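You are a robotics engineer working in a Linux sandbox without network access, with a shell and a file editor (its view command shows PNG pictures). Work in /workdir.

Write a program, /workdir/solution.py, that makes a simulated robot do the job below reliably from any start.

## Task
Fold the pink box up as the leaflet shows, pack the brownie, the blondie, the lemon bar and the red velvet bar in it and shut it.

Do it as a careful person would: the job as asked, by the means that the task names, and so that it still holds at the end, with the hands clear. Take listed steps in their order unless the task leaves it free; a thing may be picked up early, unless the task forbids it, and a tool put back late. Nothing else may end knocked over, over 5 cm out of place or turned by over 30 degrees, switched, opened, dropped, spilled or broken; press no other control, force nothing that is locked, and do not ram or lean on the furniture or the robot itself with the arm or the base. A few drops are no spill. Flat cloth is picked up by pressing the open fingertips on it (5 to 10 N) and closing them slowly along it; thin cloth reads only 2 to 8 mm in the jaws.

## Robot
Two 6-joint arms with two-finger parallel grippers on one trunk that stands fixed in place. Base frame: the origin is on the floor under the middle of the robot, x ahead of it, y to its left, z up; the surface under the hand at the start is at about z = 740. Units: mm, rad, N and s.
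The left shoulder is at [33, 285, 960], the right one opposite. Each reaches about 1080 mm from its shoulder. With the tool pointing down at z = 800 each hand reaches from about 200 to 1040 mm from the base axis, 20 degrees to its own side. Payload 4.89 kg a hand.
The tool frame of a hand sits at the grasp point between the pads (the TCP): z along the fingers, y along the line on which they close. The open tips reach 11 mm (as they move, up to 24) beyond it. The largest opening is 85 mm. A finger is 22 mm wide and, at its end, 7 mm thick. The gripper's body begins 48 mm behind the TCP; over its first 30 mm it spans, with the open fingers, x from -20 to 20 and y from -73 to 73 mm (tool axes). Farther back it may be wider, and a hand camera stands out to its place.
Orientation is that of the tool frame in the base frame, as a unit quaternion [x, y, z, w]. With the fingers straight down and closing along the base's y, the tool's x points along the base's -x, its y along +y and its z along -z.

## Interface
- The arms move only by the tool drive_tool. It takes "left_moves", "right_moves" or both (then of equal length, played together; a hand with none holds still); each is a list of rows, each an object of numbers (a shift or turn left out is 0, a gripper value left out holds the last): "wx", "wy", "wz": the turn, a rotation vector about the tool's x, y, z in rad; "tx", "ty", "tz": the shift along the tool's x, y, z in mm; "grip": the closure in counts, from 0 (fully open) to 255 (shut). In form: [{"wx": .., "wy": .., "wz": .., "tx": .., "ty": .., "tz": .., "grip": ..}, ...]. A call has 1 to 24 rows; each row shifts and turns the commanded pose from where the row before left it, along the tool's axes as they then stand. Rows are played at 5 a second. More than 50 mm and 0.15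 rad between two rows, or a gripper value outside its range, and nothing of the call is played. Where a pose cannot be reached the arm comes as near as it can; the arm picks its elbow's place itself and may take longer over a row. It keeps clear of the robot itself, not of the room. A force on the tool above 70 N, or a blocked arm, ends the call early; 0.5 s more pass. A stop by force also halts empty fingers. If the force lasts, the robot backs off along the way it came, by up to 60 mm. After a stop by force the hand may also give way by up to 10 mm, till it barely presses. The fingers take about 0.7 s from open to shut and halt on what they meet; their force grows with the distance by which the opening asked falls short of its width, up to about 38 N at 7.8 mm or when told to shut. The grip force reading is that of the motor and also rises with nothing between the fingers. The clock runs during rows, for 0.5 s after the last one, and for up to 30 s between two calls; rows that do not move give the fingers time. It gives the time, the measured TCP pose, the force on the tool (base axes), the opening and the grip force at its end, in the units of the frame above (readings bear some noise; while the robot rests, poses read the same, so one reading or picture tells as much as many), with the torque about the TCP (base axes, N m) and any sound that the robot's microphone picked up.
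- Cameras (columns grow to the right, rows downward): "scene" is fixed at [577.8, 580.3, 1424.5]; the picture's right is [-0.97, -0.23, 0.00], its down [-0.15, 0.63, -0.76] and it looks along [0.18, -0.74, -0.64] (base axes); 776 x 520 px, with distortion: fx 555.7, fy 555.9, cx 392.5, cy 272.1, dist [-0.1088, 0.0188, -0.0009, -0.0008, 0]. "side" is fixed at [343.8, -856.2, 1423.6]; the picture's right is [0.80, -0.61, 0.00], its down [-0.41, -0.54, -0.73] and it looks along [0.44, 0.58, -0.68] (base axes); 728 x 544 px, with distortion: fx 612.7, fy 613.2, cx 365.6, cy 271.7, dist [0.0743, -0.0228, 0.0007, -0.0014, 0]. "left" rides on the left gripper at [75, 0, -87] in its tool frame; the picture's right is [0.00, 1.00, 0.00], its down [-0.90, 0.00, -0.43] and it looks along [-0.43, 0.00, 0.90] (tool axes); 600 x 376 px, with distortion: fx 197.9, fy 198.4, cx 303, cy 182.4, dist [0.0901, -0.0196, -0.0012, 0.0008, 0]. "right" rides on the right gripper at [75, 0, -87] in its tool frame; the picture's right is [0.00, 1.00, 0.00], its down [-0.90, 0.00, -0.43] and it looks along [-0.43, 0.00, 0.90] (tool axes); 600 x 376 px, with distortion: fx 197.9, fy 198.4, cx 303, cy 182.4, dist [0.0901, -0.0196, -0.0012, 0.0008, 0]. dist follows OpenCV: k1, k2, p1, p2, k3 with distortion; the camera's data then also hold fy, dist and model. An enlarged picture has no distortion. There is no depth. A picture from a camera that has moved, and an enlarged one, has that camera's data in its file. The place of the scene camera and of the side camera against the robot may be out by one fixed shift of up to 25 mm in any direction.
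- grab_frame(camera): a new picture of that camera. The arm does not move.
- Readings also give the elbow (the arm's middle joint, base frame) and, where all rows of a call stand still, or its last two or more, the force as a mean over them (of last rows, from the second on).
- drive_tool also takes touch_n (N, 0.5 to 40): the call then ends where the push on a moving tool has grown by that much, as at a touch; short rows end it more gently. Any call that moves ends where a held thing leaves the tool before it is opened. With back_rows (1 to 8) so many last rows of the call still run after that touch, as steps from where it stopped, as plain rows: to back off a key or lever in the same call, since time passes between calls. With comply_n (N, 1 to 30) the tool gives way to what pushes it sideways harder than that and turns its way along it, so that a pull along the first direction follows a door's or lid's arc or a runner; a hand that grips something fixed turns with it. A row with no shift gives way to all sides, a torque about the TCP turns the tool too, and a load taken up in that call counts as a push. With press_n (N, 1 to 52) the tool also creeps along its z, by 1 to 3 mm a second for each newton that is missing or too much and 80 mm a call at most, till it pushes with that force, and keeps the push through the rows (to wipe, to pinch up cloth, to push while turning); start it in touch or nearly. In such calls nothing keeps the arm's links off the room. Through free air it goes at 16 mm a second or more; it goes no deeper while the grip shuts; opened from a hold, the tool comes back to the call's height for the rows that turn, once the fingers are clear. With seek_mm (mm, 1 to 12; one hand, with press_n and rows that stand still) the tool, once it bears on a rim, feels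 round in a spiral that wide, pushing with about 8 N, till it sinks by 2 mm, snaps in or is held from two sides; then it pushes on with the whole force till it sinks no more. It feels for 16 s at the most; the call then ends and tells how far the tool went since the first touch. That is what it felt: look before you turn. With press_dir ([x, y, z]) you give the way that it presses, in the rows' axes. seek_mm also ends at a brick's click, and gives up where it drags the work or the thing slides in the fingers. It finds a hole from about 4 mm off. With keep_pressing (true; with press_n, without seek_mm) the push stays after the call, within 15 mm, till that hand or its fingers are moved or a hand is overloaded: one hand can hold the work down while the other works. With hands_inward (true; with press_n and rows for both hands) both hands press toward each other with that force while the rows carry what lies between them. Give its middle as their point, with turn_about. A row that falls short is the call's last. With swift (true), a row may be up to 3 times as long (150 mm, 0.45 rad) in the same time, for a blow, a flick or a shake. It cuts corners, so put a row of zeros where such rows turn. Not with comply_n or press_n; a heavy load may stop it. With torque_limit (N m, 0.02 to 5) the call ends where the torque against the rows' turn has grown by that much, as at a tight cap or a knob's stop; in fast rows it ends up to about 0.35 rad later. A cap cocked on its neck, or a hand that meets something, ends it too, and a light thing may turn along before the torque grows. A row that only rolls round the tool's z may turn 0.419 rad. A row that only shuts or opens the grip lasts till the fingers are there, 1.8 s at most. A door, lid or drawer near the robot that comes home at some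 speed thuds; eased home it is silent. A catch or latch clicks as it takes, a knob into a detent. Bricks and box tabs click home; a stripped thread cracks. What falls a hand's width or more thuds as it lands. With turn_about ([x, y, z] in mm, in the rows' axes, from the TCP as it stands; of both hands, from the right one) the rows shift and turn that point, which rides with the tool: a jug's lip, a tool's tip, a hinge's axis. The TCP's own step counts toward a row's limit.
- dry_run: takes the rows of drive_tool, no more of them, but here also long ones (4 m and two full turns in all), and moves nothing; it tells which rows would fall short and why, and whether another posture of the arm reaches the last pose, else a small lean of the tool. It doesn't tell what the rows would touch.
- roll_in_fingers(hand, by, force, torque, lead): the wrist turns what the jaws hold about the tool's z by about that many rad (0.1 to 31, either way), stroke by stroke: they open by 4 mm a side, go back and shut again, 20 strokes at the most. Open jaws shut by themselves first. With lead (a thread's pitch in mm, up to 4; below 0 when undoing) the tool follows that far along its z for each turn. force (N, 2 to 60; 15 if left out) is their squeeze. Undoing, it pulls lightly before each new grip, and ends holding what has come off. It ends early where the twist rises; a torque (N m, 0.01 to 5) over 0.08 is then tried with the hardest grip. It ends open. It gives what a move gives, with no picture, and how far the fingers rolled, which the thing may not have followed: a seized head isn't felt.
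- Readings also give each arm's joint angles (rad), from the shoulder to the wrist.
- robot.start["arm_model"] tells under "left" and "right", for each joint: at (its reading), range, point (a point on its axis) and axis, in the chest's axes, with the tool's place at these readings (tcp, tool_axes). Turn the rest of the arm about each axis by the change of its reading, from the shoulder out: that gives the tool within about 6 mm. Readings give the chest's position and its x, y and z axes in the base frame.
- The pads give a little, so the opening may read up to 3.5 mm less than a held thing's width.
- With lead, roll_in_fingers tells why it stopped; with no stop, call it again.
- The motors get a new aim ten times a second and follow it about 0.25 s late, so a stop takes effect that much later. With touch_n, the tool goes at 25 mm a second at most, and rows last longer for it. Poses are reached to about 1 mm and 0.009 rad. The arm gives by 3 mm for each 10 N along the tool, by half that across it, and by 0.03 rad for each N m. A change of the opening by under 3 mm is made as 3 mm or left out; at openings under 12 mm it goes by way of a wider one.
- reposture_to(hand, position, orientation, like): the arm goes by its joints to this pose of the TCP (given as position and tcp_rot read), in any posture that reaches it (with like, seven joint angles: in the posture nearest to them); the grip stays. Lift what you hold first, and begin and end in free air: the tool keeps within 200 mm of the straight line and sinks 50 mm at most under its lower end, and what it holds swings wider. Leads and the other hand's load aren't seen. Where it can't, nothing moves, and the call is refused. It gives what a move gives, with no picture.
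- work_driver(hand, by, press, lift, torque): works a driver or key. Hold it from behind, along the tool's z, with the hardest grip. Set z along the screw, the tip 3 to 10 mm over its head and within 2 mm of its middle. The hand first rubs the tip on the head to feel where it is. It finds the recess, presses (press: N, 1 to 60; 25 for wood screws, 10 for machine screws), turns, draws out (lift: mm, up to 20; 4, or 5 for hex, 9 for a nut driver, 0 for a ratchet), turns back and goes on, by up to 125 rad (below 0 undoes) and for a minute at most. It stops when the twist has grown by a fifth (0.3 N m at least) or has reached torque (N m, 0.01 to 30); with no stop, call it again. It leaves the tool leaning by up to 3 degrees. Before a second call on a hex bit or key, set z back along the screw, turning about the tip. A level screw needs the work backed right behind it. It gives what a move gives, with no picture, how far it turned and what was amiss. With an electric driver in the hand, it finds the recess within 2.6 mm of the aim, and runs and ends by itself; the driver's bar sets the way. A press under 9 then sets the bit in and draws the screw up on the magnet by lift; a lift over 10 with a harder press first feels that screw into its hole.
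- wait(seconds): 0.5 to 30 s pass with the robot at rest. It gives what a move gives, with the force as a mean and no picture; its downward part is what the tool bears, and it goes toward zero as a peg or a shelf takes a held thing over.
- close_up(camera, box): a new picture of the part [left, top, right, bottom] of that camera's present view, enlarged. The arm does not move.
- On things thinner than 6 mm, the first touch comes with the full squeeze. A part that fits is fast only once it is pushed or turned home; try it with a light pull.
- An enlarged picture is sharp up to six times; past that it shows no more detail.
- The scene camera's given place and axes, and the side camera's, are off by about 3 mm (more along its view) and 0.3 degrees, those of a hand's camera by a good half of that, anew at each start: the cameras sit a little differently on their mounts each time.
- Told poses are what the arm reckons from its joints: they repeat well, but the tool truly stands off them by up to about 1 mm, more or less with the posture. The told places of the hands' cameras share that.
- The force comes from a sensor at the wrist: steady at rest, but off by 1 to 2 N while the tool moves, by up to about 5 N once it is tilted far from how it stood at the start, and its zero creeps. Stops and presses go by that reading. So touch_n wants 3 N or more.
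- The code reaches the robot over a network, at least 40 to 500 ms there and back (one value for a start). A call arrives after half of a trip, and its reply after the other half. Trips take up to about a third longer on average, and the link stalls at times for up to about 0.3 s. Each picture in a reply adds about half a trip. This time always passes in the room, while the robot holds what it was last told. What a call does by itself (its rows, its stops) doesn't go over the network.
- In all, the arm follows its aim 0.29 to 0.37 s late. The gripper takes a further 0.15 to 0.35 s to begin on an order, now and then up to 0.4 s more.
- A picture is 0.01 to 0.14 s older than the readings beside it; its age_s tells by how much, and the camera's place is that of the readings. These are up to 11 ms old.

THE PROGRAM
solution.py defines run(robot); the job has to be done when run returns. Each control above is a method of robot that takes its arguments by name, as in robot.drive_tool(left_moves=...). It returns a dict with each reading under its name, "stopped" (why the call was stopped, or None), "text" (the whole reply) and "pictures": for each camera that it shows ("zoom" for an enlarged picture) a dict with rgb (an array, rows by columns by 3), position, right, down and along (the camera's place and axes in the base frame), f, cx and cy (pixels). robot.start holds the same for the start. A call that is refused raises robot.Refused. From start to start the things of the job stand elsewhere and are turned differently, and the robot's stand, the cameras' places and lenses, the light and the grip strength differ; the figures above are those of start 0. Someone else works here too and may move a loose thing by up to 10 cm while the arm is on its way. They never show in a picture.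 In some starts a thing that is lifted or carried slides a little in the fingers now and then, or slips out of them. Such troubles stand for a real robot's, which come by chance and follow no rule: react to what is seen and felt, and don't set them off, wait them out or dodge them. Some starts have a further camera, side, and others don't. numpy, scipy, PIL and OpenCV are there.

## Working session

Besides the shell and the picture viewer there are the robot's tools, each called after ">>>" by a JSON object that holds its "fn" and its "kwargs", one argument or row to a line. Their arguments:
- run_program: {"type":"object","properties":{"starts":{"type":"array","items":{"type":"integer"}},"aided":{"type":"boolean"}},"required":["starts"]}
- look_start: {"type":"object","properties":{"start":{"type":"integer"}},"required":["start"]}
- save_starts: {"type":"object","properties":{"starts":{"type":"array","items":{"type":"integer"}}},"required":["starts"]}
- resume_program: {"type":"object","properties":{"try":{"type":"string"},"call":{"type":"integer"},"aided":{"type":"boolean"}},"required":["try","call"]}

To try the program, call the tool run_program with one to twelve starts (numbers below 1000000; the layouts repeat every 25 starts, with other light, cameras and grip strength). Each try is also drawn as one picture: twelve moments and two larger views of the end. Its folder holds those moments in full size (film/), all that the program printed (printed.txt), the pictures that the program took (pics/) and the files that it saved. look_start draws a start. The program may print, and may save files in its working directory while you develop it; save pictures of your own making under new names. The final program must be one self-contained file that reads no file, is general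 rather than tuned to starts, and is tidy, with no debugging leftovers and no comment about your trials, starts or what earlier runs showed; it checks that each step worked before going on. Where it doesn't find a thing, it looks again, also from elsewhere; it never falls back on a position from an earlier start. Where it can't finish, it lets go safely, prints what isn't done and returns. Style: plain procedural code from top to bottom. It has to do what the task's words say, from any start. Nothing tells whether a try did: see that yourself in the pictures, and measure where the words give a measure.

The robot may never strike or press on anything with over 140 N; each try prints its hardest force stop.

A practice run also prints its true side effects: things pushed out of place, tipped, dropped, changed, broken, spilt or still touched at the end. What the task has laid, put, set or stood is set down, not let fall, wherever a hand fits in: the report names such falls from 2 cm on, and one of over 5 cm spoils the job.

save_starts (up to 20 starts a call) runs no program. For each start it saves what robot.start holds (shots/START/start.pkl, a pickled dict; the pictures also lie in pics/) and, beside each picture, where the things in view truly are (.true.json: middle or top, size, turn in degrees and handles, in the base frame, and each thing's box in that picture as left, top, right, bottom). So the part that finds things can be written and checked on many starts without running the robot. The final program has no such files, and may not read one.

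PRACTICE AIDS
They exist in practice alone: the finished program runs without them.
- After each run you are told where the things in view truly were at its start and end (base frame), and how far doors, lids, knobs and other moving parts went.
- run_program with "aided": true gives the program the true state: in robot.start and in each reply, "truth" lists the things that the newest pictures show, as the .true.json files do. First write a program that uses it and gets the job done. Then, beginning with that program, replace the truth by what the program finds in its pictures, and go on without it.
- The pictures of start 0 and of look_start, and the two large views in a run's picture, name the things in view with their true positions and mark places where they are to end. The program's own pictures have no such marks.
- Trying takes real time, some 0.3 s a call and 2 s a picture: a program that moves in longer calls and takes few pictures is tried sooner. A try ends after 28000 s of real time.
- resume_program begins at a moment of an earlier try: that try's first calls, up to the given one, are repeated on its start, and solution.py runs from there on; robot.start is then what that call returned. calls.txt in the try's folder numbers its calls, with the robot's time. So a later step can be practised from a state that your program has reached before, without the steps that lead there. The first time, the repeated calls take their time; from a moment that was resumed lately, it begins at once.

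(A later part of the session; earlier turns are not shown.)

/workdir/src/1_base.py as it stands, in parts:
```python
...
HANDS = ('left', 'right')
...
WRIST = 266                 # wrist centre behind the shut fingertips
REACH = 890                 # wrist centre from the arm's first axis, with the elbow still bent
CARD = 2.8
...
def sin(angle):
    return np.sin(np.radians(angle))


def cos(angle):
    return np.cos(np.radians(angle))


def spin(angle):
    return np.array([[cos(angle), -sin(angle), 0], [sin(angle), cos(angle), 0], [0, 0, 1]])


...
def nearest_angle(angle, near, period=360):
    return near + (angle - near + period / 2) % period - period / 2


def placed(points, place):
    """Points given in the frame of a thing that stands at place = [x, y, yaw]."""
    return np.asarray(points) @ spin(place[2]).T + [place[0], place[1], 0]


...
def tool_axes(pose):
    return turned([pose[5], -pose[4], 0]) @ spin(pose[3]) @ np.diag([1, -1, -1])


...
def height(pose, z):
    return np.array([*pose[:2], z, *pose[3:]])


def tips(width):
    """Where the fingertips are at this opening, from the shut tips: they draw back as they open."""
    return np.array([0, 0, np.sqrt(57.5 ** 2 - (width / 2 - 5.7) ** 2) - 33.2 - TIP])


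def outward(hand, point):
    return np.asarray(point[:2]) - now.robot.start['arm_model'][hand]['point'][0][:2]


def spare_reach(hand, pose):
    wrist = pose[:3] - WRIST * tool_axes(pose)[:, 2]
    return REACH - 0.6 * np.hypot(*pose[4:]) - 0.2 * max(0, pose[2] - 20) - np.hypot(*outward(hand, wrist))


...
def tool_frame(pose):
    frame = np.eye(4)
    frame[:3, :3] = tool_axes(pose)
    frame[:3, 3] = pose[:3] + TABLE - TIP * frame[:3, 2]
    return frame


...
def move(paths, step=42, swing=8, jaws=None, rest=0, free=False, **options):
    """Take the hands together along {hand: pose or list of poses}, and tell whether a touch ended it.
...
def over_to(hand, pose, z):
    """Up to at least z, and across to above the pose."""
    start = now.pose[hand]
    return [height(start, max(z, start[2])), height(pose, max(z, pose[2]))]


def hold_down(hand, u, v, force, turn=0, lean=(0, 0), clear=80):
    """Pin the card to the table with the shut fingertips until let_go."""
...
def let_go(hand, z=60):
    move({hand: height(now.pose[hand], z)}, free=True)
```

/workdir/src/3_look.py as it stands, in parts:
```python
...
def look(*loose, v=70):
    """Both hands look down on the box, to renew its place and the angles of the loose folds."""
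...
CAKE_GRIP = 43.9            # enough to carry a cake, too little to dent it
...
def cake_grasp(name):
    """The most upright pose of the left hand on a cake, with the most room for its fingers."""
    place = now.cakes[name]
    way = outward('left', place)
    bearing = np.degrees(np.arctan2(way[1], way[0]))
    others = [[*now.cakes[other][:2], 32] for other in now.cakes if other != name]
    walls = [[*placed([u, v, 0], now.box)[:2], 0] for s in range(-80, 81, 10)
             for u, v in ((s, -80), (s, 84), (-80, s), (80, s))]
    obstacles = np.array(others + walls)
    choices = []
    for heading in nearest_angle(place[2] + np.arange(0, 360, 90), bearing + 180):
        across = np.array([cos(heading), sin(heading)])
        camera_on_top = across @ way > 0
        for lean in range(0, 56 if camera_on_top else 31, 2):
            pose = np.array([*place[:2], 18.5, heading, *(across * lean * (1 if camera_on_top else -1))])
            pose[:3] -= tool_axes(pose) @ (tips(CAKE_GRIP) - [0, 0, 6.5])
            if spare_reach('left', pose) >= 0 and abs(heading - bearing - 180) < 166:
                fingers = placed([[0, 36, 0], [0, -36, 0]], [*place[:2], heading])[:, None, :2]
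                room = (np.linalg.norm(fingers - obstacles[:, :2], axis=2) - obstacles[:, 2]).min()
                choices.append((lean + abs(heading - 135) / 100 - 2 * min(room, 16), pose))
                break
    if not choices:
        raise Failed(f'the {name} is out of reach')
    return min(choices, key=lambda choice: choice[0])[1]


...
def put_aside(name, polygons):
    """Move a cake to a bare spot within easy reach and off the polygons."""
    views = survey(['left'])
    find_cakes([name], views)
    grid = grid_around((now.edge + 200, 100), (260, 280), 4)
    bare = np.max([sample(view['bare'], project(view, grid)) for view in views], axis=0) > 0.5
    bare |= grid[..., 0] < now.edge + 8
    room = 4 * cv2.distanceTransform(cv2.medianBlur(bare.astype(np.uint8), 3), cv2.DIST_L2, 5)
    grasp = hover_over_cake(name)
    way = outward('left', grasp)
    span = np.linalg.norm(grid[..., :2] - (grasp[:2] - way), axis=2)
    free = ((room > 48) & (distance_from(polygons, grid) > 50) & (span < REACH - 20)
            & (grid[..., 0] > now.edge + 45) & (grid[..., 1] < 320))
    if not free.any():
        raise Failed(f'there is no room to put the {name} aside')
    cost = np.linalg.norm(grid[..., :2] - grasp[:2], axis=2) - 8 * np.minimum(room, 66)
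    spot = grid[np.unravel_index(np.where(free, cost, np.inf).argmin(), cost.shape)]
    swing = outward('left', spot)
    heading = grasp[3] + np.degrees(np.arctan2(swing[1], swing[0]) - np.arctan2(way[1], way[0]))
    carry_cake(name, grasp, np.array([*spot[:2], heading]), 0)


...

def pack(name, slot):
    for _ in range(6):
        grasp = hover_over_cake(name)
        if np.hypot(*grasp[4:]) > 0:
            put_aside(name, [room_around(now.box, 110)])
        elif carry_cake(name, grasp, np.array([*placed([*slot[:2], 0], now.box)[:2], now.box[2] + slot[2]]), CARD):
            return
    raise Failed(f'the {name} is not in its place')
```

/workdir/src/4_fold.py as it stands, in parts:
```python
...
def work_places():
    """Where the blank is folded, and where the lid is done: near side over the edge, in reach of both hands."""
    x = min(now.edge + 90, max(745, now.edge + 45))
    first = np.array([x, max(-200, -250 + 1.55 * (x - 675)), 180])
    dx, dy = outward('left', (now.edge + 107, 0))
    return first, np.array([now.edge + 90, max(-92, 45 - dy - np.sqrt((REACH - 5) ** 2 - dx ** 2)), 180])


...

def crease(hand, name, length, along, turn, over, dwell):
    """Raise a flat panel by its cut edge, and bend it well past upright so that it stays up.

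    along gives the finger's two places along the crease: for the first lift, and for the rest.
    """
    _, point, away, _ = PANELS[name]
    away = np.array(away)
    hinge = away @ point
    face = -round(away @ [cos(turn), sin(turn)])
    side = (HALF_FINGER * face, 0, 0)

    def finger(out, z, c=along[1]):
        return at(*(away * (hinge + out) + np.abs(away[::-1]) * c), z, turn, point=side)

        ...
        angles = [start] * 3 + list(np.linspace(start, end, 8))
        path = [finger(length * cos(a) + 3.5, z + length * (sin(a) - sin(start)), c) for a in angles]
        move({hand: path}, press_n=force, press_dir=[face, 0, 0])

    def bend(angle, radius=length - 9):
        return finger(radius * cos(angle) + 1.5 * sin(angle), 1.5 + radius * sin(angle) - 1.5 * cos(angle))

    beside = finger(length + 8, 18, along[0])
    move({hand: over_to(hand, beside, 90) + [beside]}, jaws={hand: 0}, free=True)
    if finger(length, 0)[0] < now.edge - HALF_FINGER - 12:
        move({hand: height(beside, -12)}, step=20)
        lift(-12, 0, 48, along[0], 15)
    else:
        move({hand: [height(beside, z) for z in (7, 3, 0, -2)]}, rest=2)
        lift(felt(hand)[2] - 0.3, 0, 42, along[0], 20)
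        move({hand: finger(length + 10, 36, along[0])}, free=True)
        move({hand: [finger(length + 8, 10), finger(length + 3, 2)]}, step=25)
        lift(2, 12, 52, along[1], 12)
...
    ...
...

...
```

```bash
    move({hand: [finger(18, length / 1.85), finger(2, length / 1.65), *map(bend, steps), bend(over, length - 7)]},
         step=20, rest=dwell)
    move({hand: [*map(bend, steps[::-1] + [90]), finger(20, length), finger(30, 75)]}, step=25, free=True)


def fold_up(name, holder, spot, least, *how, v=70):
    """Crease a panel while the other hand holds the card at spot, until it stays at the least angle."""
    worker = HANDS[1 - HANDS.index(holder)]
    for _ in range(4):
        hold_down(holder, spot[0], spot[1], 45, 90, (0, spot[2]))
        crease(worker, name, *how)
        let_go(holder)
        look(name, v=v)
        if now.folds[name] >= least:
            return
    raise Failed(f'the {name} does not stay up')


def swing_ear(hand, s, e, start, end, inset=83, dwell=0):
    """Sweep a fingertip round the crease of the ear at side s and end e of the floor."""
    def finger(angle, z=22):
        u, v = inset - 41 * sin(angle) + 12 * cos(angle), 83.2 + 41 * cos(angle) + 10 * sin(angle)
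        return in_reach(hand, at(s * u, e * v, z))

    move({hand: over_to(hand, finger(start), 75) + [finger(start, 62)]}, jaws={hand: 0}, free=True)
    move({hand: [finger(angle) for angle in [*np.arange(start, end, 19), end]]}, rest=dwell)
    move({hand: [finger(end - back) for back in (25, 50, 80, 100)] + [finger(end - 100, 80)]})


def fold_sides():
    for name, spot, along in (('near', (-35, 0, 40), (25, 35)), ('far', (20, -15, 40), (5, 50))):
        now.folds.update({f'{name} back ear': -35, f'{name} front ear': -35})
        fold_up(f'{name} side', 'left', spot, 70, 52, along, 0, 170, 10)


def fold_ears():
    for holder, worker, end, e in (('left', 'right', 'back', 1), ('right', 'left', 'front', -1)):
        ears = {f'far {end} ear': -1, f'near {end} ear': 1}
        for attempt in range(4):
            undone = [name for name in ears if now.folds[name] < 40]
            if not undone:
                break
            if attempt == 3:
                raise Failed(f'the {undone[0]} does not stay in')
            hold_down(holder, 0, -112 * e, 25)
            for name in undone:
                swing_ear(worker, ears[name], e, -62, 160)
                now.folds[name] = 78
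            let_go(holder)
            look('near side', 'far side', *undone)


def raise_front_wall():
    """Take the upright inner wall by its faces and carry it round the front wall's crease."""
    def grasp(angle, above=21):
        return at(0, -87.5 - 51 * cos(angle), 1.4 + 51 * sin(angle) + above)

    move({'left': over_to('left', grasp(0, 70), 85) + [grasp(0, 70)]}, jaws={'left': 50}, free=True)
    move({'left': grasp(0)}, step=25)
    set_jaws('left', 0)
    if 1.5 < opening('left') < 6:
        move({'left': [grasp(angle) for angle in range(10, 91, 10)]}, rest=2)
    set_jaws('left', 44, rest=1)
    move({'left': grasp(70, 75)}, free=True)


def roll_inner_wall():
    """Roll the inner wall over with one finger, squeeze both walls, and rock the tabs into their slots."""
    def finger(v, z, width=44):
        return at(0, v - width / 2, z, point=tips(width))

    def astride(v, z, lean=0):
        return at(0, v, z, 0, (0, lean))

    move({'left': [finger(-165, 120), finger(-165, 80)]}, jaws={'left': 44})
    move({'left': [finger(-130, 80), finger(-95, 85)]}, step=20)
    move({'left': [finger(-70, 78), finger(-55, 64), finger(-50, 54)]}, step=12, rest=2)
    move({'left': [finger(-50, 40), finger(-45, 34), finger(-44, 25)]}, step=8, rest=2)
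    for width, z in ((34, 20), (24, 17)):
        move({'left': finger(width - 88, z, width)}, jaws={'left': width}, rest=3)
    move({'left': astride(-76, 10)}, step=5)
    move({'left': astride(-80, 7)}, jaws={'left': 0}, rest=5)
    now.clicks = 0
    for rise in (12, 14, 16):
        move({'left': astride(-81, rise)}, step=1.5)
        move({'left': astride(-82, 6)}, step=1.5)
        for lean in (8, -4, 0):
            move({'left': astride(-82, 8, lean)}, swing=3)
        if now.clicks:
            break
    set_jaws('left', 30)
    move({'left': astride(-83, 80)}, free=True)
    if now.clicks:
        move({'left': astride(-83, 62)}, jaws={'left': 0}, rest=2)
        move({'left': astride(-83, 45)}, step=3, touch_n=15)
        move({'left': astride(-83, 80)}, free=True)


def fold_front():
    fold_up('inner wall', 'right', (0, 55, -10), 50, 53.3, (0, 0), 90, 138, 1)
    for _ in range(3):
        hold_down('right', 0, 55, 45, 90, (0, -10))
        if now.folds['front wall'] < 25:
            raise_front_wall()
        roll_inner_wall()
        let_go('right')
        now.folds.update({'front wall': 90, 'inner wall': 178, 'near side': 90, 'far side': 90,
                          'near front ear': 90, 'far front ear': 90})
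        look('front wall')
        if now.folds['front wall'] > 80:
            return
    raise Failed('the tabs do not lock')


def grip_front_wall():
    move({'left': over_to('left', at(0, -83, 80), 80) + [at(0, -83, 80)]}, jaws={'left': 30}, free=True)
    move({'left': at(0, -83, 25)}, step=20)
    set_jaws('left', 0)
    if not 6 < opening('left') < 14:
        raise Failed('the front wall is not between the fingers')


def release_front_wall():
    set_jaws('left', 30, rest=2)
    let_go('left', 80)


def drag_tray(goal):
    grip_front_wall()
    move({'left': [at(0, -83, 25.5, place=place) for place in np.linspace(now.box, goal, 5)]}, step=20, swing=4)
    now.box = goal
    release_front_wall()
    look()


def fold_wings_and_flap():
    fold_up('near wing', 'left', (-20, 205, 40), 80, 43.5, (245, 255), 0, 178, 10, v=200)
    fold_up('far wing', 'left', (10, 205, 40), 80, 43.5, (235, 265), 0, 178, 10, v=200)
    fold_up('flap', 'left', (10, 205, 40), 40, 43.3, (0, 0), 90, 115, 4, v=200)


def on_lid(back, lid, along, off):
    """v and z of a point that lies along the lid from its crease, and off its inner face."""
    return (86.5 + 51.1 * cos(back) + along * cos(back + lid) - off * sin(back + lid),
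            1.4 + 51.1 * sin(back) + along * sin(back + lid) + off * cos(back + lid))


def behind(v, z, lean=45):
    """The right fingertips, pointing at the box from behind."""
    return at(0, v, z, 90, (0, -lean), (-HALF_FINGER, 0, 0))


def behind_lid(angle):
    return behind(*on_lid(89, angle, 50, -1.5), np.interp(angle, [20, 70], [45, 25]))


def push_lid_up():
    """From under the lid's far end, push the back wall upright, then slide down to the lid's crease."""
    move({'right': [behind(370, 220), behind(360, 50)]}, jaws={'right': 0}, free=True)
    move({'right': [behind(260, 40)] + [behind(86.5 + 175 * cos(a), 175 * sin(a)) for a in range(17, 90, 8)]}, step=30)
    move({'right': behind_lid(0)}, step=30, rest=3)


def raise_back_wall():
    def wing(angle, off=17):
        return at(76, *on_lid(angle, 0, 34 + angle / 45, off), -90, (0, angle - 50))

    grip_front_wall()
    for s in (-1, 1):
        swing_ear('right', s, 1, 50, 168, inset=78.6, dwell=10)
    move({'right': at(60, 150, 110)})
    release_front_wall()
    hold_down('left', -5, -25, 25, -90, (0, 26))
    move({'right': over_to('right', wing(0, 70), 110) + [wing(0, 70)]}, jaws={'right': 30}, free=True)
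    move({'right': wing(0)}, step=20)
    set_jaws('right', 0)
    if not 1.5 < opening('right') < 6:
        raise Failed('the near wing is not between the fingers')
    move({'right': [wing(angle) for angle in range(10, 61, 10)]}, rest=6)
    move({'right': wing(30)})
    set_jaws('right', 30, rest=2)
    move({'right': [wing(30, 80), at(120, 380, 250, -20)]})
    push_lid_up()
    move({'right': [behind_lid(12), behind_lid(28)]}, step=20, rest=3)
    move({'right': [behind_lid(0), behind(200, 70), behind(330, 100), behind(330, 230)]}, free=True)
    let_go('left', 110)
    now.folds.update({'back wall': 36, 'lid': 7, 'near back ear': 92, 'far back ear': 92})
    move({'right': at(-40, 200, 240)})
    look('back wall', 'lid')
    if now.folds['back wall'] < 20:
        raise Failed('the back wall does not rise')


def shut():
    def top(slope, along=62):
        return behind(*on_lid(89.5, 90.5 - slope, along, -1.5), 25)

    def front(v, z, lean=30):
        return at(0, v, z, -90, (0, lean), (-HALF_FINGER, 0, 0))

    for _ in range(3):
        move({'left': over_to('left', front(-110, 35, 20), 100) + [front(-110, 35, 20)]}, jaws={'left': 0}, free=True)
        move({'left': front(-90, 35, 20)})
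        move({'right': height(now.pose['right'], 240)})
        push_lid_up()
        move({'right': [behind_lid(angle) for angle in (15, 30, 45, 52)] + [top(36)]}, step=20)
        move({'left': [front(-125, 50), front(-130, 110)], 'right': [top(30), top(17)]}, step=20, rest=1)
        _, v, z = felt('right', (-HALF_FINGER, 0, 0))
        slope = np.degrees(np.arctan2(z - 54, 87 - v))
        v, z = on_lid(89.5, 90.5 - slope, 163, 0)
        tuck = [front(v - 30 * cos(a) - 1.4 * sin(a), z - 30 * sin(a) + 1.4 * cos(a)) for a in (10, 35, 50, 65, 78, 90)]
        move({'left': tuck}, step=10, rest=1)
        move({'left': front(-73, z - 32), 'right': top(10)}, step=3)
        move({'left': [front(-110, 75), front(-130, 100)]})
        move({'right': [top(6, 80), top(4, 110)]}, step=15)
        move({'right': top(0, 110)}, step=3, rest=5)
        move({'right': height(now.pose['right'], 240)}, step=25, free=True)
        now.folds.update({'back wall': 89, 'lid': 91, 'flap': 88})
        look('lid', v=150)
        if now.folds['lid'] > 83:
            return
    raise Failed('the lid does not stay shut')


# ---------------------------------------------------------------- the job

def begin():
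    views = survey(HANDS)
    now.edge = find_edge(views)
    now.box = np.array([now.edge + 170, -180, 180])
    if not find_box(views, span=90):
        look()
    find_cakes(CAKES, views)


def place_blank():
    goal, _ = work_places()
    clear_for_slide(goal)
    move({'left': over_to('left', np.array([650, 280, 200, 180, 0, 0]), 100)})
    calibrate('right', 0)
    slide_blank(goal)
    move({'right': [height(now.pose['right'], 150), at(0, 280, 200)]})
    move({'left': height(now.pose['left'], 200)})
    calibrate('left', -70)
    look()


def prepare(robot):
    now.robot, now.reading = robot, robot.start
    now.pose = {hand: np.array([0, 0, 0, 180, 0, 0]) for hand in HANDS}
    now.pose = {hand: measured(hand) for hand in HANDS}
    now.told = dict(now.pose)
    now.mount = {hand: np.zeros(6) for hand in HANDS}
    now.folds = dict.fromkeys(PANELS, 0)
    now.cakes, now.clicks, now.set_down = {}, 0, None


STEPS = [('find the things', begin),
         ('bring the blank to the edge of the table', place_blank),
         ('fold the sides up', fold_sides),
         ('fold the ears in', fold_ears),
         ('fold the front wall and lock it', fold_front),
         ('draw the box nearer', lambda: drag_tray(work_places()[1])),
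         ('fold the wings and the flap', fold_wings_and_flap),
         ('raise the back wall', raise_back_wall),
         *((f'pack the {name}', lambda name=name, slot=slot: pack(name, slot)) for name, slot in zip(CAKES, SLOTS)),
         ('shut the lid', shut)]


def run(robot):
    prepare(robot)
    for number, (what, step) in enumerate(STEPS):
        try:
            step()
        except (Failed, robot.Refused) as reason:
            print(f'Stopped, as {reason}. Not done:', ', '.join(what for what, _ in STEPS[number:]))
            return
    print('The box is folded, packed and shut.')
E
cat > dev/wrap.py <<'E'


# ================= dev wrapper =================
import pickle, time, sys
np.set_printoptions(precision=1, suppress=True, linewidth=200)
RESUME = None
CHEAT = False
D = SimpleNamespace(n=0, truth={}, log={}, looks=[], fresh={})
TN = {'far side': 'left side', 'near side': 'right side', 'far back ear': 'left back ear', 'far front ear': 'left front ear', 'near back ear': 'right back ear', 'near front ear': 'right front ear', 'far wing': 'left lid wing', 'near wing': 'right lid wing', 'flap': 'lid flap'}
SH = {'left side': 'far', 'right side': 'near', 'left back ear': 'eFB', 'left front ear': 'eFF', 'right back ear': 'eNB', 'right front ear': 'eNF', 'front wall': 'h1', 'wall top': 'h2', 'inner wall': 'h3', 'back wall': 'back', 'lid': 'lid', 'left lid wing': 'wF', 'right lid wing': 'wN', 'lid flap': 'flap'}
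class Spy:
    def __init__(s, robot): s.r = robot; s.start = robot.start; s.Refused = robot.Refused
    def __getattr__(s, name):
        def f(**kw):
            r = getattr(s.r, name)(**kw); D.n += 1
            for t in r.get('truth') or []: D.truth[t['name']] = t; D.fresh[t['name']] = D.n
            ex = [l for l in r['text'].split('\n') if not l.startswith(('left_', 'right_', 'chest', 'time')) and 'joints allow' not in l]
            if name == 'drive_tool':
                fr = sys._getframe(2); who = f'{fr.f_code.co_name}:{fr.f_lineno}'
                if who.startswith(('set_jaws', 'let_go', 'move', 'lift')): fr = fr.f_back; who += f'<{fr.f_code.co_name}:{fr.f_lineno}'
                s2 = ''
                for h in HANDS:
                    if h + '_moves' in kw and hasattr(now, 'box'):
                        old = now.reading; now.reading = r; s2 += f" {h[0]}{felt(h)} F{(spin(now.box[2]).T @ r[h + '_ft_force']).round().astype(int)} w{r[h + '_width']}/{r[h + '_grip_force']}"; now.reading = old
                open('trace.txt', 'a').write(f"{D.n} t{r['time']:.0f} {who}{s2} {' '.join(ex)}\n")
                for l in ex:
                    if 'left the tool' not in l and 'touch' not in l: print(f'  [{D.n}] {who}', l[:130])
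            return r
        return f
def true_place():
    b = D.truth['pink box']; return np.array([*b['centre'][:2], b['yaw'] % 360])
def true_fold(name):
    g = lambda n: D.truth.get('pink box ' + n, {}).get('now', 0)
    return g('wall top') + g('inner wall') if name == 'inner wall' else g(TN.get(name, name))
def angles():
    return ' '.join(f"{s}={D.truth['pink box ' + n]['now']:.0f}" for n, s in SH.items() if 'pink box ' + n in D.truth and abs(D.truth['pink box ' + n]['now'] - getattr(D, 'last' + s, 0)) > 2.5 and not setattr(D, 'last' + s, D.truth['pink box ' + n]['now']))
def slim(v): return {k: x for k, x in v.items() if k not in ('colour', 'bare', 'blush')}
_find_box = find_box
def find_box(views, loose=(), span=30):
    rec = dict(kind='box', n=D.n, views=[slim(v) for v in views], loose=loose, span=span, box=now.box.copy(), folds=dict(now.folds), mount=dict(now.mount))
    ok = _find_box(views, loose, span)
    if D.truth:
        rec['truth'] = dict(D.truth); e = now.box - true_place()
        msg = f"<{D.n}> {'' if ok else 'FAIL '}e{e} " + ' '.join(f'{n}:{now.folds[n]:.0f}' for n in loose) + ' | ' + angles()
        open('trace.txt', 'a').write(msg + '\n')
        if loose or not ok or np.abs(e).max() > 2: print(msg)
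        if CHEAT and (not ok or np.abs(e).max() > 2.5): now.box = true_place()
        if CHEAT:
            for n in loose: now.folds[n] = true_fold(n)
            ok = True
    else: print(f"<{D.n}> {'' if ok else 'FAIL '}{now.box} " + ' '.join(f'{n}:{now.folds[n]:.0f}' for n in loose))
    D.looks.append(rec)
    return ok
_fit_box = fit_box
def fit_box(views, loose=(), calibrate=None):
    if calibrate: D.looks.append(dict(kind='cal', n=D.n, views=[slim(v) for v in views], box=now.box.copy(), folds=dict(now.folds), mount=dict(now.mount), truth=dict(D.truth), hand=calibrate))
    ok = _fit_box(views, loose, calibrate)
    if calibrate: print('cal', calibrate, ok, now.mount[calibrate].round(2).tolist(), now.box - true_place() if D.truth else '')
    return ok
_measure_cake = measure_cake
def measure_cake(name, view, near, z=0):
    p = _measure_cake(name, view, near, z)
    D.looks.append(dict(kind='cake', n=D.n, name=name, views=[slim(view)], near=near, z=z, mount=dict(now.mount), truth=dict(D.truth)))
    if name in D.truth:
        t = D.truth[name]; tp = np.array([*t['centre'][:2], t['yaw']])
        e = None if p is None else np.array([*(p - tp)[:2], nearest_angle(p[2] - tp[2], 0, 90)])
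        msg = f"<{D.n}> {name} z{z:.0f} true {t['centre']} {t['tilt'] or ''} e{e}"
        open('trace.txt', 'a').write(msg + '\n')
        if e is None or np.abs(e).max() > 3: print(msg)
        if CHEAT and (e is None or np.abs(e).max() > 3) and np.hypot(*(tp - near)[:2]) < 40 and abs(t['centre'][2] - 753 - z) < 15: p = tp
    elif p is None: print(f'<{D.n}> {name} z{z:.0f} none')
    return p
_spot_cake = spot_cake
def spot_cake(name, views):
    p = _spot_cake(name, views)
    D.looks.append(dict(kind='spot', n=D.n, name=name, views=[slim(v) for v in views], edge=now.edge, mount=dict(now.mount), truth=dict(D.truth)))
    if name in D.truth:
        tp = np.array([*D.truth[name]['centre'][:2], 0]); bad = p is None or np.hypot(*(p - tp)[:2]) > 15
        if bad: print(f'<{D.n}> spot {name} {p} true {tp}')
        if bad and CHEAT: p = tp
    return p
_put_aside = put_aside
def put_aside(name, polygons):
    a = now.cakes.get(name); _put_aside(name, polygons); print(f'<{D.n}> aside {name} {a} -> {now.cakes.get(name)}')
def checkpoint(k):
    D.log[D.n] = pickle.dumps((k, {a: b for a, b in vars(now).items() if a not in ('robot', 'reading')}, D.n, D.truth, {h: now.robot.start['arm_model'][h] for h in HANDS})).hex()
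_run, _prepare = run, prepare
def run(robot):
    global prepare
    spy = Spy(robot); first = 0
    if RESUME:
        first, state, D.n, D.truth, am = pickle.loads(bytes.fromhex(RESUME)); spy.start = dict(robot.start, arm_model=am)
        def prepare(r): _prepare(r); vars(now).update(state)
    def wrapped(k, what, step):
        def f():
            checkpoint(k); open('trace.txt', 'a').write(f'== {k} {what}\n'); print(f"== {k} call {D.n} t{now.reading['time']:.0f}"); step()
        return what, f
    STEPS[:] = [wrapped(k, *s) for k, s in enumerate(STEPS)][first:LAST]
    try: _run(spy)
    finally:
        pickle.dump(D.log, open('state.pkl', 'wb')); print('end', D.n, now.reading['time'], angles())
        if not getattr(robot, 'fake', 0): pickle.dump(D.looks, open('looks.pkl', 'wb'))
LAST = 99
E
cat > b.py <<'E'
"""b.py [-f] [-c] [-l LAST] [-r RUN START CALL] [extra.py]: -f final, -c cheat"""
import sys, pickle, glob
a = sys.argv[1:]
s = ''.join(open(f).read() for f in sorted(glob.glob('/workdir/src/*.py')))
if '-f' not in a:
    s += open('/workdir/dev/wrap.py').read()
    if '-c' in a: s = s.replace('CHEAT = False', 'CHEAT = True')
    if '-l' in a: s = s.replace('LAST = 99', 'LAST = ' + a[a.index('-l') + 1])
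    if '-r' in a:
        r, st, c = a[a.index('-r') + 1:][:3]
        s = s.replace('RESUME = None', 'RESUME = ' + repr(pickle.load(open(f'/workdir/runs/{int(r):03d}_start{st}/state.pkl', 'rb'))[int(c)]))
    for f in a:
        if f.endswith('.py'): s += open(f).read()
open('/workdir/solution.py', 'w').write(s); compile(s, 'solution.py', 'exec')
E
cat > fake.py <<'E'
"""kinematic dry run of src/*: reach, joint limits, clearance between the arms, with ideal vision"""
import sys, pickle, json, glob, numpy as np, os
sys.path.insert(0, '/workdir/dev'); import kin
from scipy.spatial.transform import Rotation as Rot
class Fake:
    class Refused(Exception): pass
    def __init__(s, n):
        s.start = d = pickle.load(open(f'/workdir/shots/{n}/start.pkl', 'rb')); s.truth = {}
        for f in glob.glob(f'/workdir/shots/{n}/pics/*.true.json'):
            for t in json.load(open(f))['things']: s.truth[t['name']] = t
        s.q = {h: np.array(d[h + '_joint angles'])[kin.J] for h in ('left', 'right')}
        s.T = {}; s.w = {'left': 85.2, 'right': 85.2}; s.t = 0; s.n = 0; s.seen = {}
        for h in s.q:
            T = np.eye(4); T[:3, :3] = Rot.from_quat(d[h + '_tcp_rot']).as_matrix(); T[:3, 3] = d[h + '_position']; s.T[h] = T
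    def reply(s):
        r = dict(time=s.t, stopped=None, text='click', pictures={})
        for h in s.q:
            r.update({h + '_position': s.T[h][:3, 3].tolist(), h + '_tcp_rot': Rot.from_matrix(s.T[h][:3, :3]).as_quat().tolist(), h + '_ft_force': [0, 0, 50], h + '_ft_torque': [0, 0, 0], h + '_width': s.w[h], h + '_grip_force': 0})
        return r
    def drive_tool(s, left_moves=None, right_moves=None, **kw):
        s.n += 1; M = {h: m for h, m in (('left', left_moves), ('right', right_moves)) if m}
        N = len(next(iter(M.values()))); assert 1 <= N <= 24; s.t += N * .2 + .8
        fr = sys._getframe(2); who = f'{fr.f_code.co_name}:{fr.f_lineno}'
        for _ in range(2): fr = fr.f_back; who += f'<{fr.f_code.co_name}:{fr.f_lineno}'
        msg = {}; best = (999,)
        for i in range(N):
            for h, m in M.items():
                r = m[i]; w = np.array([r.get(k, 0) for k in ('wx', 'wy', 'wz')]); t = np.array([r.get(k, 0) for k in ('tx', 'ty', 'tz')])
                if np.linalg.norm(t) > 50 or np.linalg.norm(w) > .15: msg[h + ' ROW TOO LONG'] = (i, np.linalg.norm(t).round(), np.linalg.norm(w).round(3))
                D = np.eye(4); D[:3, :3] = Rot.from_rotvec(w).as_matrix(); D[:3, 3] = t; s.T[h] = s.T[h] @ D
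                if 'grip' in r: s.w[h] = float(np.interp(r['grip'], [0, 60, 100, 120, 160, 200, 240, 255], [85.2, 65.1, 52.5, 45.1, 31.1, 18.5, 4.8, 0]))
                s.q[h], e = kin.ik(h, s.T[h], s.q[h])
                L = kin.lim(h); mar = np.minimum(s.q[h] - L[:, 0], L[:, 1] - s.q[h])
                if e > 1: msg[h + ' SHORT'] = (i, round(e), s.T[h][:3, 3].round().tolist())
                for j in range(6):
                    if mar[j] < (0.2 if j == 2 else 0.08): msg[f'{h} j{j+1}'] = (i, round(float(mar[j]), 2))
            C = {h: kin.caps(h, s.q[h], s.w[h]) for h in s.q}
            best = min(best, (*kin.clear(C['left'], C['right']), i))
        if best[0] < 22: msg['clear'] = (round(best[0]), *best[1:])
        if msg: print(f'   {s.n} {who}', msg)
        return s.reply()
def dry(n):
    f = Fake(n); G = {}; exec(compile(''.join(open(p).read() for p in sorted(glob.glob('/workdir/src/*.py'))), 'solution', 'exec'), G); now = G['now']
    cakes = {c: np.array([*f.truth[c]['centre'][:2], f.truth[c]['yaw']]) for c in G['CAKES']}
    edge = {0: 639, 1: 639, 8: 639, 5: 689}.get(n % 25, 589); first = []
    def find_box(views, loose=(), span=30):
        if not first: b = f.truth['pink box']; now.box = np.array([*b['centre'][:2], b['yaw'] % 360]); first.append(1)
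        for k in loose: now.folds[k] = {'back wall': 36, 'flap': 60, 'inner wall': 70}.get(k, 90)
        return True
    def opening(h):
        return {'slide_blank': 53, 'grip_front_wall': 9}.get(sys._getframe(1).f_code.co_name, 3)
    def measure_cake(name, view, near, z=0):
        if sys._getframe(1).f_code.co_name == 'carry_cake': cakes[name] = np.array(near, float)
        return cakes[name].copy()
    def sample(layer, grid):
        ok = grid[..., 0] > edge
        for c in [*cakes.values(), *[t['centre'] for k, t in f.truth.items() if 'peg' in k or 'tile' in k]]: ok &= np.hypot(grid[..., 0] - c[0], grid[..., 1] - c[1]) > 32
        return ok * 1.
    pa = G['put_aside']
    def put_aside(name, polygons):
        a = cakes[name]; g = G['cake_grasp'](name); pa(name, polygons); print('   aside', name, a.round(), '->', cakes[name].round(), 'heading', g[3].round(), 'lean', np.hypot(*g[4:]).round())
    G.update(take_view=lambda h: {'bare': 0}, project=lambda v, g: g, sample=sample, find_edge=lambda v: edge, find_box=find_box, fit_box=lambda *a, **k: True, opening=opening, measure_cake=measure_cake, spot_cake=lambda name, v: np.array([*cakes[name][:2], 0]), put_aside=put_aside)
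    G['run'](f); print('   time', round(f.t), 'calls', f.n, [p.round().tolist() for p in G['work_places']()])
if __name__ == '__main__':
    for a in sys.argv[1:]: print('== start', a); dry(int(a))
E
python3 b.py -c && time python3 fake.py 6 5 8
```

```text
== start 6
   114 hold_down:202<fold_up:762<fold_wings_and_flap:889 {'clear': (-37, 'w3', 'link', 11)}
   115 hold_down:203<fold_up:762<fold_wings_and_flap:889 {'clear': (-26, 'w3', 'pad', 0)}
   116 hold_down:205<fold_up:762<fold_wings_and_flap:889 {'clear': (-26, 'w3', 'pad', 0)}
   117 crease:742<fold_up:763<fold_wings_and_flap:889 {'clear': (-26, 'w3', 'pad', 0)}
   124 hold_down:202<fold_up:762<fold_wings_and_flap:890 {'clear': (17, 'cam', 'pad', 13)}
   133 crease:753<fold_up:763<fold_wings_and_flap:890 {'clear': (22, 'cam', 'cam', 3)}
   134 crease:755<fold_up:763<fold_wings_and_flap:890 {'clear': (22, 'cam', 'cam', 2)}
   137 hold_down:202<fold_up:762<fold_wings_and_flap:891 {'clear': (17, 'cam', 'pad', 13)}
   184 carry_cake:605<pack:671<<lambda>:1018 {'clear': (-18, 'w3', 'link', 12)}
   185 carry_cake:612<pack:671<<lambda>:1018 {'clear': (-18, 'w3', 'link', 0)}
   186 set_jaws:189<carry_cake:613<pack:671 {'clear': (-17, 'w3', 'link', 0)}
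   187 carry_cake:615<pack:671<<lambda>:1018 {'clear': (-18, 'w3', 'link', 2)}
   188 hover_over_cake:578<pack:668<<lambda>:1018 {'clear': (-18, 'w3', 'link', 0)}
   aside blondie [919.  82. -46.] -> [825. 104. 133.] heading 134.0 lean 10.0
   205 carry_cake:605<pack:671<<lambda>:1018 {'clear': (-49, 'w3', 'w3', 9)}
   206 carry_cake:612<pack:671<<lambda>:1018 {'clear': (-49, 'w3', 'w3', 0)}
   207 set_jaws:189<carry_cake:613<pack:671 {'clear': (-38, 'w3', 'body', 0)}
   208 carry_cake:615<pack:671<<lambda>:1018 {'clear': (-50, 'w3', 'w3', 2)}
   209 hover_over_cake:578<pack:668<<lambda>:1018 {'clear': (-50, 'w3', 'w3', 0)}
   214 carry_cake:605<pack:671<<lambda>:1018 {'clear': (-13, 'w3', 'cam', 11)}
   215 carry_cake:612<pack:671<<lambda>:1018 {'clear': (-13, 'w3', 'cam', 0)}
   216 set_jaws:189<carry_cake:613<pack:671 {'clear': (-5, 'w3', 'cam', 0)}
   217 carry_cake:615<pack:671<<lambda>:1018 {'clear': (-13, 'w3', 'cam', 2)}
   218 hover_over_cake:578<pack:668<<lambda>:1018 {'clear': (-13, 'w3', 'cam', 0)}
The box is folded, packed and shut.
   time 539 calls 241 [[679, -200, 180], [679, -92, 180]]
== start 5
   aside brownie [885.  22. 174.] -> [885. 156. 182.] heading 180.0 lean 8.0
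   124 hold_down:202<fold_up:762<fold_wings_and_flap:889 {'clear': (-37, 'w3', 'link', 11)}
   125 hold_down:203<fold_up:762<fold_wings_and_flap:889 {'clear': (-26, 'w3', 'pad', 0)}
   126 hold_down:205<fold_up:762<fold_wings_and_flap:889 {'clear': (-26, 'w3', 'pad', 0)}
   127 crease:742<fold_up:763<fold_wings_and_flap:889 {'clear': (-26, 'w3', 'pad', 0)}
   134 hold_down:202<fold_up:762<fold_wings_and_flap:890 {'clear': (17, 'cam', 'pad', 13)}
   143 crease:753<fold_up:763<fold_wings_and_flap:890 {'clear': (22, 'cam', 'cam', 3)}
   144 crease:755<fold_up:763<fold_wings_and_flap:890 {'clear': (22, 'cam', 'cam', 2)}
   147 hold_down:202<fold_up:762<fold_wings_and_flap:891 {'clear': (17, 'cam', 'pad', 13)}
   194 carry_cake:605<pack:671<<lambda>:1018 {'clear': (-18, 'w3', 'link', 13)}
   195 carry_cake:612<pack:671<<lambda>:1018 {'clear': (-18, 'w2', 'link', 3)}
   196 set_jaws:189<carry_cake:613<pack:671 {'clear': (-17, 'w3', 'link', 0)}
   197 carry_cake:615<pack:671<<lambda>:1018 {'clear': (-18, 'w3', 'link', 2)}
   198 hover_over_cake:578<pack:668<<lambda>:1018 {'clear': (-18, 'w3', 'link', 0)}
   200 survey:504<put_aside:628<put_aside:61 {'clear': (18, 'w3', 'link', 0)}
   205 carry_cake:596<put_aside:645<put_aside:61 {'left j6': (1, 0.06)}
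   206 carry_cake:597<put_aside:645<put_aside:61 {'left j6': (1, 0.06)}
   207 set_jaws:189<carry_cake:598<put_aside:645 {'left j6': (3, 0.06)}
   208 carry_cake:605<put_aside:645<put_aside:61 {'left j6': (8, 0.04)}
   209 carry_cake:612<put_aside:645<put_aside:61 {'left j6': (4, 0.04)}
   210 set_jaws:189<carry_cake:613<put_aside:645 {'left j6': (2, 0.04)}
   211 carry_cake:615<put_aside:645<put_aside:61 {'left j6': (3, 0.04)}
   aside blondie [1021.   19.   85.] -> [881. 136.  -2.] heading -5.0 lean 48.0
   212 hover_over_cake:578<pack:668<<lambda>:1018 {'left j6': (0, 0.04)}
   217 carry_cake:605<pack:671<<lambda>:1018 {'clear': (-49, 'w3', 'w3', 13)}
   218 carry_cake:612<pack:671<<lambda>:1018 {'clear': (-49, 'w3', 'w3', 0)}
   219 set_jaws:189<carry_cake:613<pack:671 {'clear': (-38, 'w3', 'body', 0)}
   220 carry_cake:615<pack:671<<lambda>:1018 {'clear': (-50, 'w3', 'w3', 2)}
   221 hover_over_cake:578<pack:668<<lambda>:1018 {'clear': (-50, 'w3', 'w3', 0)}
   aside lemon bar [961. 244.  96.] -> [881. 188. 181.] heading 186.0 lean 8.0
   236 carry_cake:605<pack:671<<lambda>:1018 {'clear': (-13, 'w3', 'cam', 13)}
   237 carry_cake:612<pack:671<<lambda>:1018 {'clear': (-13, 'w3', 'cam', 0)}
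   238 set_jaws:189<carry_cake:613<pack:671 {'clear': (-5, 'w3', 'cam', 0)}
   239 carry_cake:615<pack:671<<lambda>:1018 {'clear': (-13, 'w3', 'cam', 2)}
   240 hover_over_cake:578<pack:668<<lambda>:1018 {'clear': (-13, 'w3', 'cam', 0)}
The box is folded, packed and shut.
   time 592 calls 263 [[745.0, -142.0, 180.0], [779.0, -26.0, 180.0]]
== start 8
   114 hold_down:202<fold_up:762<fold_wings_and_flap:889 {'clear': (-37, 'w3', 'link', 11)}
   115 hold_down:203<fold_up:762<fold_wings_and_flap:889 {'clear': (-26, 'w3', 'pad', 0)}
   116 hold_down:205<fold_up:762<fold_wings_and_flap:889 {'clear': (-26, 'w3', 'pad', 0)}
   117 crease:742<fold_up:763<fold_wings_and_flap:889 {'clear': (-26, 'w3', 'pad', 0)}
   124 hold_down:202<fold_up:762<fold_wings_and_flap:890 {'clear': (17, 'cam', 'pad', 13)}
   133 crease:753<fold_up:763<fold_wings_and_flap:890 {'clear': (22, 'cam', 'cam', 3)}
   134 crease:755<fold_up:763<fold_wings_and_flap:890 {'clear': (22, 'cam', 'cam', 2)}
   137 hold_down:202<fold_up:762<fold_wings_and_flap:891 {'clear': (17, 'cam', 'pad', 13)}
Stopped, as the brownie is out of reach. Not done: pack the brownie, pack the blondie, pack the lemon bar, pack the red velvet bar, shut the lid
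   time 420 calls 181 [[729.0, -166.0, 180.0], [729, -92, 180]]
real	0m8.808s
user	0m8.550s
sys	0m0.194s
```

```bash
cd /workdir && cat > dev/k3.py <<'E'
import sys; sys.path.insert(0,'/workdir/dev'); import kin
exec(open('/workdir/src/1_base.py').read())
print(np.round(kin.AM['left']['point'],0).tolist(), kin.lim('left').round(2).tolist())
def solve(pose):
    q=kin.q0('left'); a=np.array([600,200,200,180,0,0.])
    for s in np.linspace(0,1,14): q,e=kin.ik('left',tool_frame(a+(pose-a)*s),q)
    return q,e
for rel in (180,150,210,135,225,45,-45,25,-10):
  out=f'rel {rel}: '
  for lean in (0,15,30,40,55):
    b=-20; h=b+rel%360; ac=np.array([cos(h),sin(h)]); way=np.array([cos(b),sin(b)]); sg=np.sign(ac@way)
    lo,hi=850,1150
    for _ in range(8):
        r=(lo+hi)/2; pose=np.array([*(np.array([60,420])+r*way),14,h,*(ac*lean*sg)]); q,e=solve(pose)
        if e<1 and abs(q[2])>0.3: lo=r; best=(pose,q)
        else: hi=r
    pose,q=best; w=pose[:3]-266*tool_axes(pose)[:,2]
    out+=f' {lean}: r{lo:.0f} w{np.hypot(w[0]-60,w[1]-420):.0f} j6 {np.degrees(q[5]):.0f} |'
  print(out)
for z in (14,65,100,150,200,250):
    lo,hi=750,1000
    for _ in range(8):
        r=(lo+hi)/2; q,e=solve(np.array([60+r*.94,420-r*.342,z,180,0,0]))
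        if e<1 and abs(q[2])>0.3: lo=r
        else: hi=r
    print(z,lo,end='; ')
E
python3 dev/k3.py
```

```text
[[60.0, 420.0, 0.0], [33.0, 285.0, 0.0], [33.0, 285.0, 0.0], [80.0, 409.0, 424.0], [454.0, 334.0, 336.0], [429.0, 210.0, 336.0], [527.0, 190.0, 236.0]] [[-2.97, 2.97], [-1.66, 1.95], [0.03, 2.86], [-1.15, 4.76], [-2.97, 2.97], [-3.05, 3.05]]
rel 180:  0: r914 w914 j6 -8 | 15: r982 w914 j6 -8 | 30: r1036 w903 j6 -7 | 40: r1063 w892 j6 -7 | 55: r1082 w864 j6 -5 |
rel 150:  0: r914 w914 j6 -38 | 15: r973 w914 j6 -40 | 30: r1022 w910 j6 -39 | 40: r1046 w902 j6 -36 | 55: r1061 w879 j6 -31 |
rel 210:  0: r914 w914 j6 22 | 15: r973 w914 j6 23 | 30: r1019 w906 j6 23 | 40: r1039 w895 j6 21 | 55: r1052 w870 j6 17 |
rel 135:  0: r914 w914 j6 -53 | 15: r962 w915 j6 -56 | 30: r1002 w913 j6 -56 | 40: r1022 w909 j6 -54 | 55: r1035 w894 j6 -49 |
rel 225:  0: r914 w914 j6 37 | 15: r962 w915 j6 39 | 30: r999 w910 j6 38 | 40: r1014 w901 j6 37 | 55: r1020 w879 j6 31 |
rel 45:  0: r914 w914 j6 -143 | 15: r961 w914 j6 -141 | 30: r999 w910 j6 -142 | 40: r1014 w901 j6 -143 | 55: r1020 w879 j6 -149 |
rel -45:  0: r914 w914 j6 127 | 15: r962 w915 j6 124 | 30: r1002 w913 j6 124 | 40: r1022 w909 j6 126 | 55: r1035 w894 j6 131 |
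rel 25:  0: r914 w914 j6 -163 | 15: r975 w913 j6 -162 | 30: r1023 w905 j6 -162 | 40: r1046 w894 j6 -164 | 55: r1060 w867 j6 -167 |
rel -10:  0: r914 w914 j6 162 | 15: r981 w914 j6 161 | 30: r1035 w904 j6 163 | 40: r1061 w893 j6 164 | 55: r1081 w867 j6 167 |
14 915.0390625; 65 909.1796875; 100 904.296875; 150 893.5546875; 200 878.90625; 250 861.328125; 
```

```bash
cd /workdir && python3 - <<'E'
import re
def sub(f,a,b):
    s=open(f).read(); assert s.count(a)==1,(f,a,s.count(a)); open(f,'w').write(s.replace(a,b))
sub('src/1_base.py',"REACH = 890 ","REACH = 900 ")
sub('src/1_base.py',"return REACH - 0.6 * np.hypot(*pose[4:]) - 0.2 * max(0, pose[2] - 20) - np.hypot(*outward(hand, wrist))",
 "return REACH - 0.016 * pose[4:] @ pose[4:] - 0.0009 * pose[2] ** 2 - np.hypot(*outward(hand, wrist))")
s=open('src/3_look.py').read()
a=s.index("    for heading in nearest_angle(place[2]"); b=s.index("    if not choices:")
s=s[:a]+'''    for heading in nearest_angle(place[2] + np.arange(0, 360, 90), bearing + 188):
        if abs(heading - bearing - 188) > 168:      # the wrist does not turn that far
            continue
        fingers = placed([[0, 36, 0], [0, -36, 0]], [*place[:2], heading])[:, None, :2]
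        room = (np.linalg.norm(fingers - obstacles[:, :2], axis=2) - obstacles[:, 2]).min()
        axes = spin(heading)[:2, :2]
        signs = np.sign(way @ axes)
        most = 48 if signs[0] > 0 else 36           # less with the camera under the hand
        for lean in [(a, 0) for a in range(0, most, 2)] + [(most, b) for b in range(0, 13, 2)]:
            pose = np.array([*place[:2], 18.5, heading, *axes @ (signs * lean)])
            pose[:3] -= tool_axes(pose) @ (tips(CAKE_GRIP) - [0, 0, 6.5])
            if spare_reach('left', pose) >= 0:
                choices.append((lean[0] + 5 * lean[1] + abs(heading - 135) / 100 - 2 * min(room, 16), pose))
                break
'''+s[b:]
s=s.replace("def pack(name, slot):\n","def pack(name, slot):\n    move({'right': at(0, 340, 240)})\n")
s=s.replace("(span < REACH - 20)","(span < REACH - 15)")
open('src/3_look.py','w').write(s)
s=open('src/4_fold.py').read()
s=s.replace('''def crease(hand, name, length, along, turn, over, dwell):
    """Raise a flat panel by its cut edge, and bend it well past upright so that it stays up.

    along gives the finger's two places along the crease: for the first lift, and for the rest.
    """
''','''def crease(name, holder, spot, length, along, turn, over, dwell):
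    """Raise a flat panel by its cut edge, and bend it well past upright so that it stays up.

    The holder pins the card at spot = (u, v, lean). along gives the other hand's two places
    along the crease: for the first lift, and for the rest.
    """
    hand = HANDS[1 - HANDS.index(holder)]
''')
s=s.replace('''    move({hand: over_to(hand, beside, 90) + [beside]}, jaws={hand: 0}, free=True)
''','''    move({hand: over_to(hand, beside, 90) + [height(beside, 60)]}, jaws={hand: 0})
    hold_down(holder, spot[0], spot[1], 45, 90, (0, spot[2]))
    move({hand: beside}, free=True)
''')
s=s.replace('''finger(20, length), finger(30, 75)]}, step=25, free=True)
''','''finger(20, length), finger(30, 75)]}, step=25, free=True)
    let_go(holder)
''')
a=s.index("def fold_up("); b=s.index("        look(name, v=v)")
s=s[:a]+'''def fold_up(name, least, *how, v=70):
    """Crease a panel until it stays at the least angle."""
    for _ in range(4):
        crease(name, *how)
'''+s[b:]
s=s.replace("fold_up(f'{name} side', 'left', spot, 70,","fold_up(f'{name} side', 70, 'left', spot,")
s=s.replace("fold_up('inner wall', 'right', (0, 55, -10), 50,","fold_up('inner wall', 50, 'right', (0, 55, -10),")
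s=s.replace("fold_up('near wing', 'left', (-20, 205, 40), 80,","fold_up('near wing', 80, 'left', (-20, 205, 40),")
s=s.replace("fold_up('far wing', 'left', (10, 205, 40), 80,","fold_up('far wing', 80, 'left', (10, 205, 40),")
s=s.replace("fold_up('flap', 'left', (10, 205, 40), 40,","fold_up('flap', 40, 'left', (10, 205, 40),")
s=s.replace("np.sqrt((REACH - 5) ** 2 - dx ** 2)","np.sqrt((REACH - 15) ** 2 - dx ** 2)")
open('src/4_fold.py','w').write(s)
E
python3 b.py -c && time python3 fake.py 6 5 8 0 1 2 3 4 7 9 10 11 12 13 14 2>&1 | grep -v "'cam', 'cam'" | cut -c1-150 | awk '!/^   [0-9]/ || !seen[$2 $3]++'
```

```text
== start 6
   aside blondie [919.  82. -46.] -> [825. 104. 133.] heading 134.0 lean 6.0
The box is folded, packed and shut.
   time 549 calls 251 [[679, -200, 180], [679, -92, 180]]
== start 5
   aside brownie [885.  22. 174.] -> [885. 156. 182.] heading 180.0 lean 6.0
Stopped, as the blondie is out of reach. Not done: pack the blondie, pack the lemon bar, pack the red velvet bar, shut the lid
   time 462 calls 207 [[745.0, -142.0, 180.0], [779.0, -26.0, 180.0]]
== start 8
   aside brownie [1023.   76.   34.] -> [923. 228. 311.] heading 304.0 lean 48.0
   aside blondie [917. 130.  48.] -> [895. 224. 143.] heading 138.0 lean 2.0
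   aside red velvet bar [1007.  -16.  124.] -> [875.  76. 306.] heading 304.0 lean 49.0
The box is folded, packed and shut.
   time 638 calls 282 [[729.0, -166.0, 180.0], [729, -92, 180]]
== start 0
   aside lemon bar [757.  56.  82.] -> [687. 116. 174.] heading 90.0 lean 0.0
The box is folded, packed and shut.
   time 553 calls 250 [[729.0, -166.0, 180.0], [729, -92, 180]]
== start 1
   aside blondie [ 899.   62. -111.] -> [927. 248. 171.] heading 180.0 lean 4.0
   aside red velvet bar [986. 122. 104.] -> [903. 172. 195.] heading 194.0 lean 24.0
The box is folded, packed and shut.
   time 573 calls 262 [[729.0, -166.0, 180.0], [729, -92, 180]]
== start 2
   aside red velvet bar [ 693. -129.   46.] -> [721.  92. 151.] heading 90.0 lean 0.0
   aside brownie [898.  61. -51.] -> [897. 160. 135.] heading 129.0 lean 4.0
The box is folded, packed and shut.
   time 571 calls 262 [[679, -200, 180], [679, -92, 180]]
== start 3
   aside blondie [832.  33.  -9.] -> [753.  92. 172.] heading 90.0 lean 0.0
   aside lemon bar [664.  27. -37.] -> [641. 120. 149.] heading 90.0 lean 0.0
The box is folded, packed and shut.
   time 572 calls 260 [[679, -200, 180], [679, -92, 180]]
== start 4
   aside red velvet bar [870.  11. -48.] -> [897. 136. 140.] heading 180.0 lean 2.0
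   aside blondie [687. -16.  -7.] -> [685.  92. 180.] heading 90.0 lean 0.0
   aside lemon bar [781. -33.  97.] -> [717. 184. 109.] heading 90.0 lean 0.0
The box is folded, packed and shut.
   time 587 calls 269 [[679, -200, 180], [679, -92, 180]]
== start 7
   aside brownie [940. 156. -99.] -> [913. 248. 176.] heading 171.0 lean 6.0
The box is folded, packed and shut.
   time 546 calls 249 [[679, -200, 180], [679, -92, 180]]
== start 9
   aside red velvet bar [652.  -3.  78.] -> [669.  92. 175.] heading 90.0 lean 0.0
   aside blondie [892. -40. 114.] -> [845.  92. 120.] heading 180.0 lean 14.0
The box is folded, packed and shut.
   time 570 calls 260 [[679, -200, 180], [679, -92, 180]]
== start 10
   aside brownie [820.  -2. 165.] -> [777.  92. 169.] heading 90.0 lean 0.0
The box is folded, packed and shut.
   time 551 calls 250 [[679, -200, 180], [679, -92, 180]]
== start 11
   aside brownie [ 651.  -47. -165.] -> [649.  92. 114.] heading 90.0 lean 0.0
The box is folded, packed and shut.
   time 554 calls 250 [[679, -200, 180], [679, -92, 180]]
== start 12
   aside red velvet bar [767.  -7. 107.] -> [681.  92. 110.] heading 90.0 lean 0.0
   aside lemon bar [969.  61. -89.] -> [877.  88. 180.] heading 181.0 lean 22.0
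The box is folded, packed and shut.
   time 567 calls 259 [[679, -200, 180], [679, -92, 180]]
== start 13
   aside lemon bar [973.  86. 156.] -> [881. 112. 156.] heading 156.0 lean 18.0
The box is folded, packed and shut.
   time 553 calls 252 [[679, -200, 180], [679, -92, 180]]
== start 14
   aside blondie [650.  52. -74.] -> [649. 148. 113.] heading 90.0 lean 0.0
   aside brownie [797.  48.  94.] -> [853. 128. 101.] heading 90.0 lean 0.0
   aside red velvet bar [993.  20. 150.] -> [877.  80. 151.] heading 150.0 lean 32.0
The box is folded, packed and shut.
   time 588 calls 271 [[679, -200, 180], [679, -92, 180]]
real	0m41.494s
user	0m41.565s
sys	0m0.105s
```

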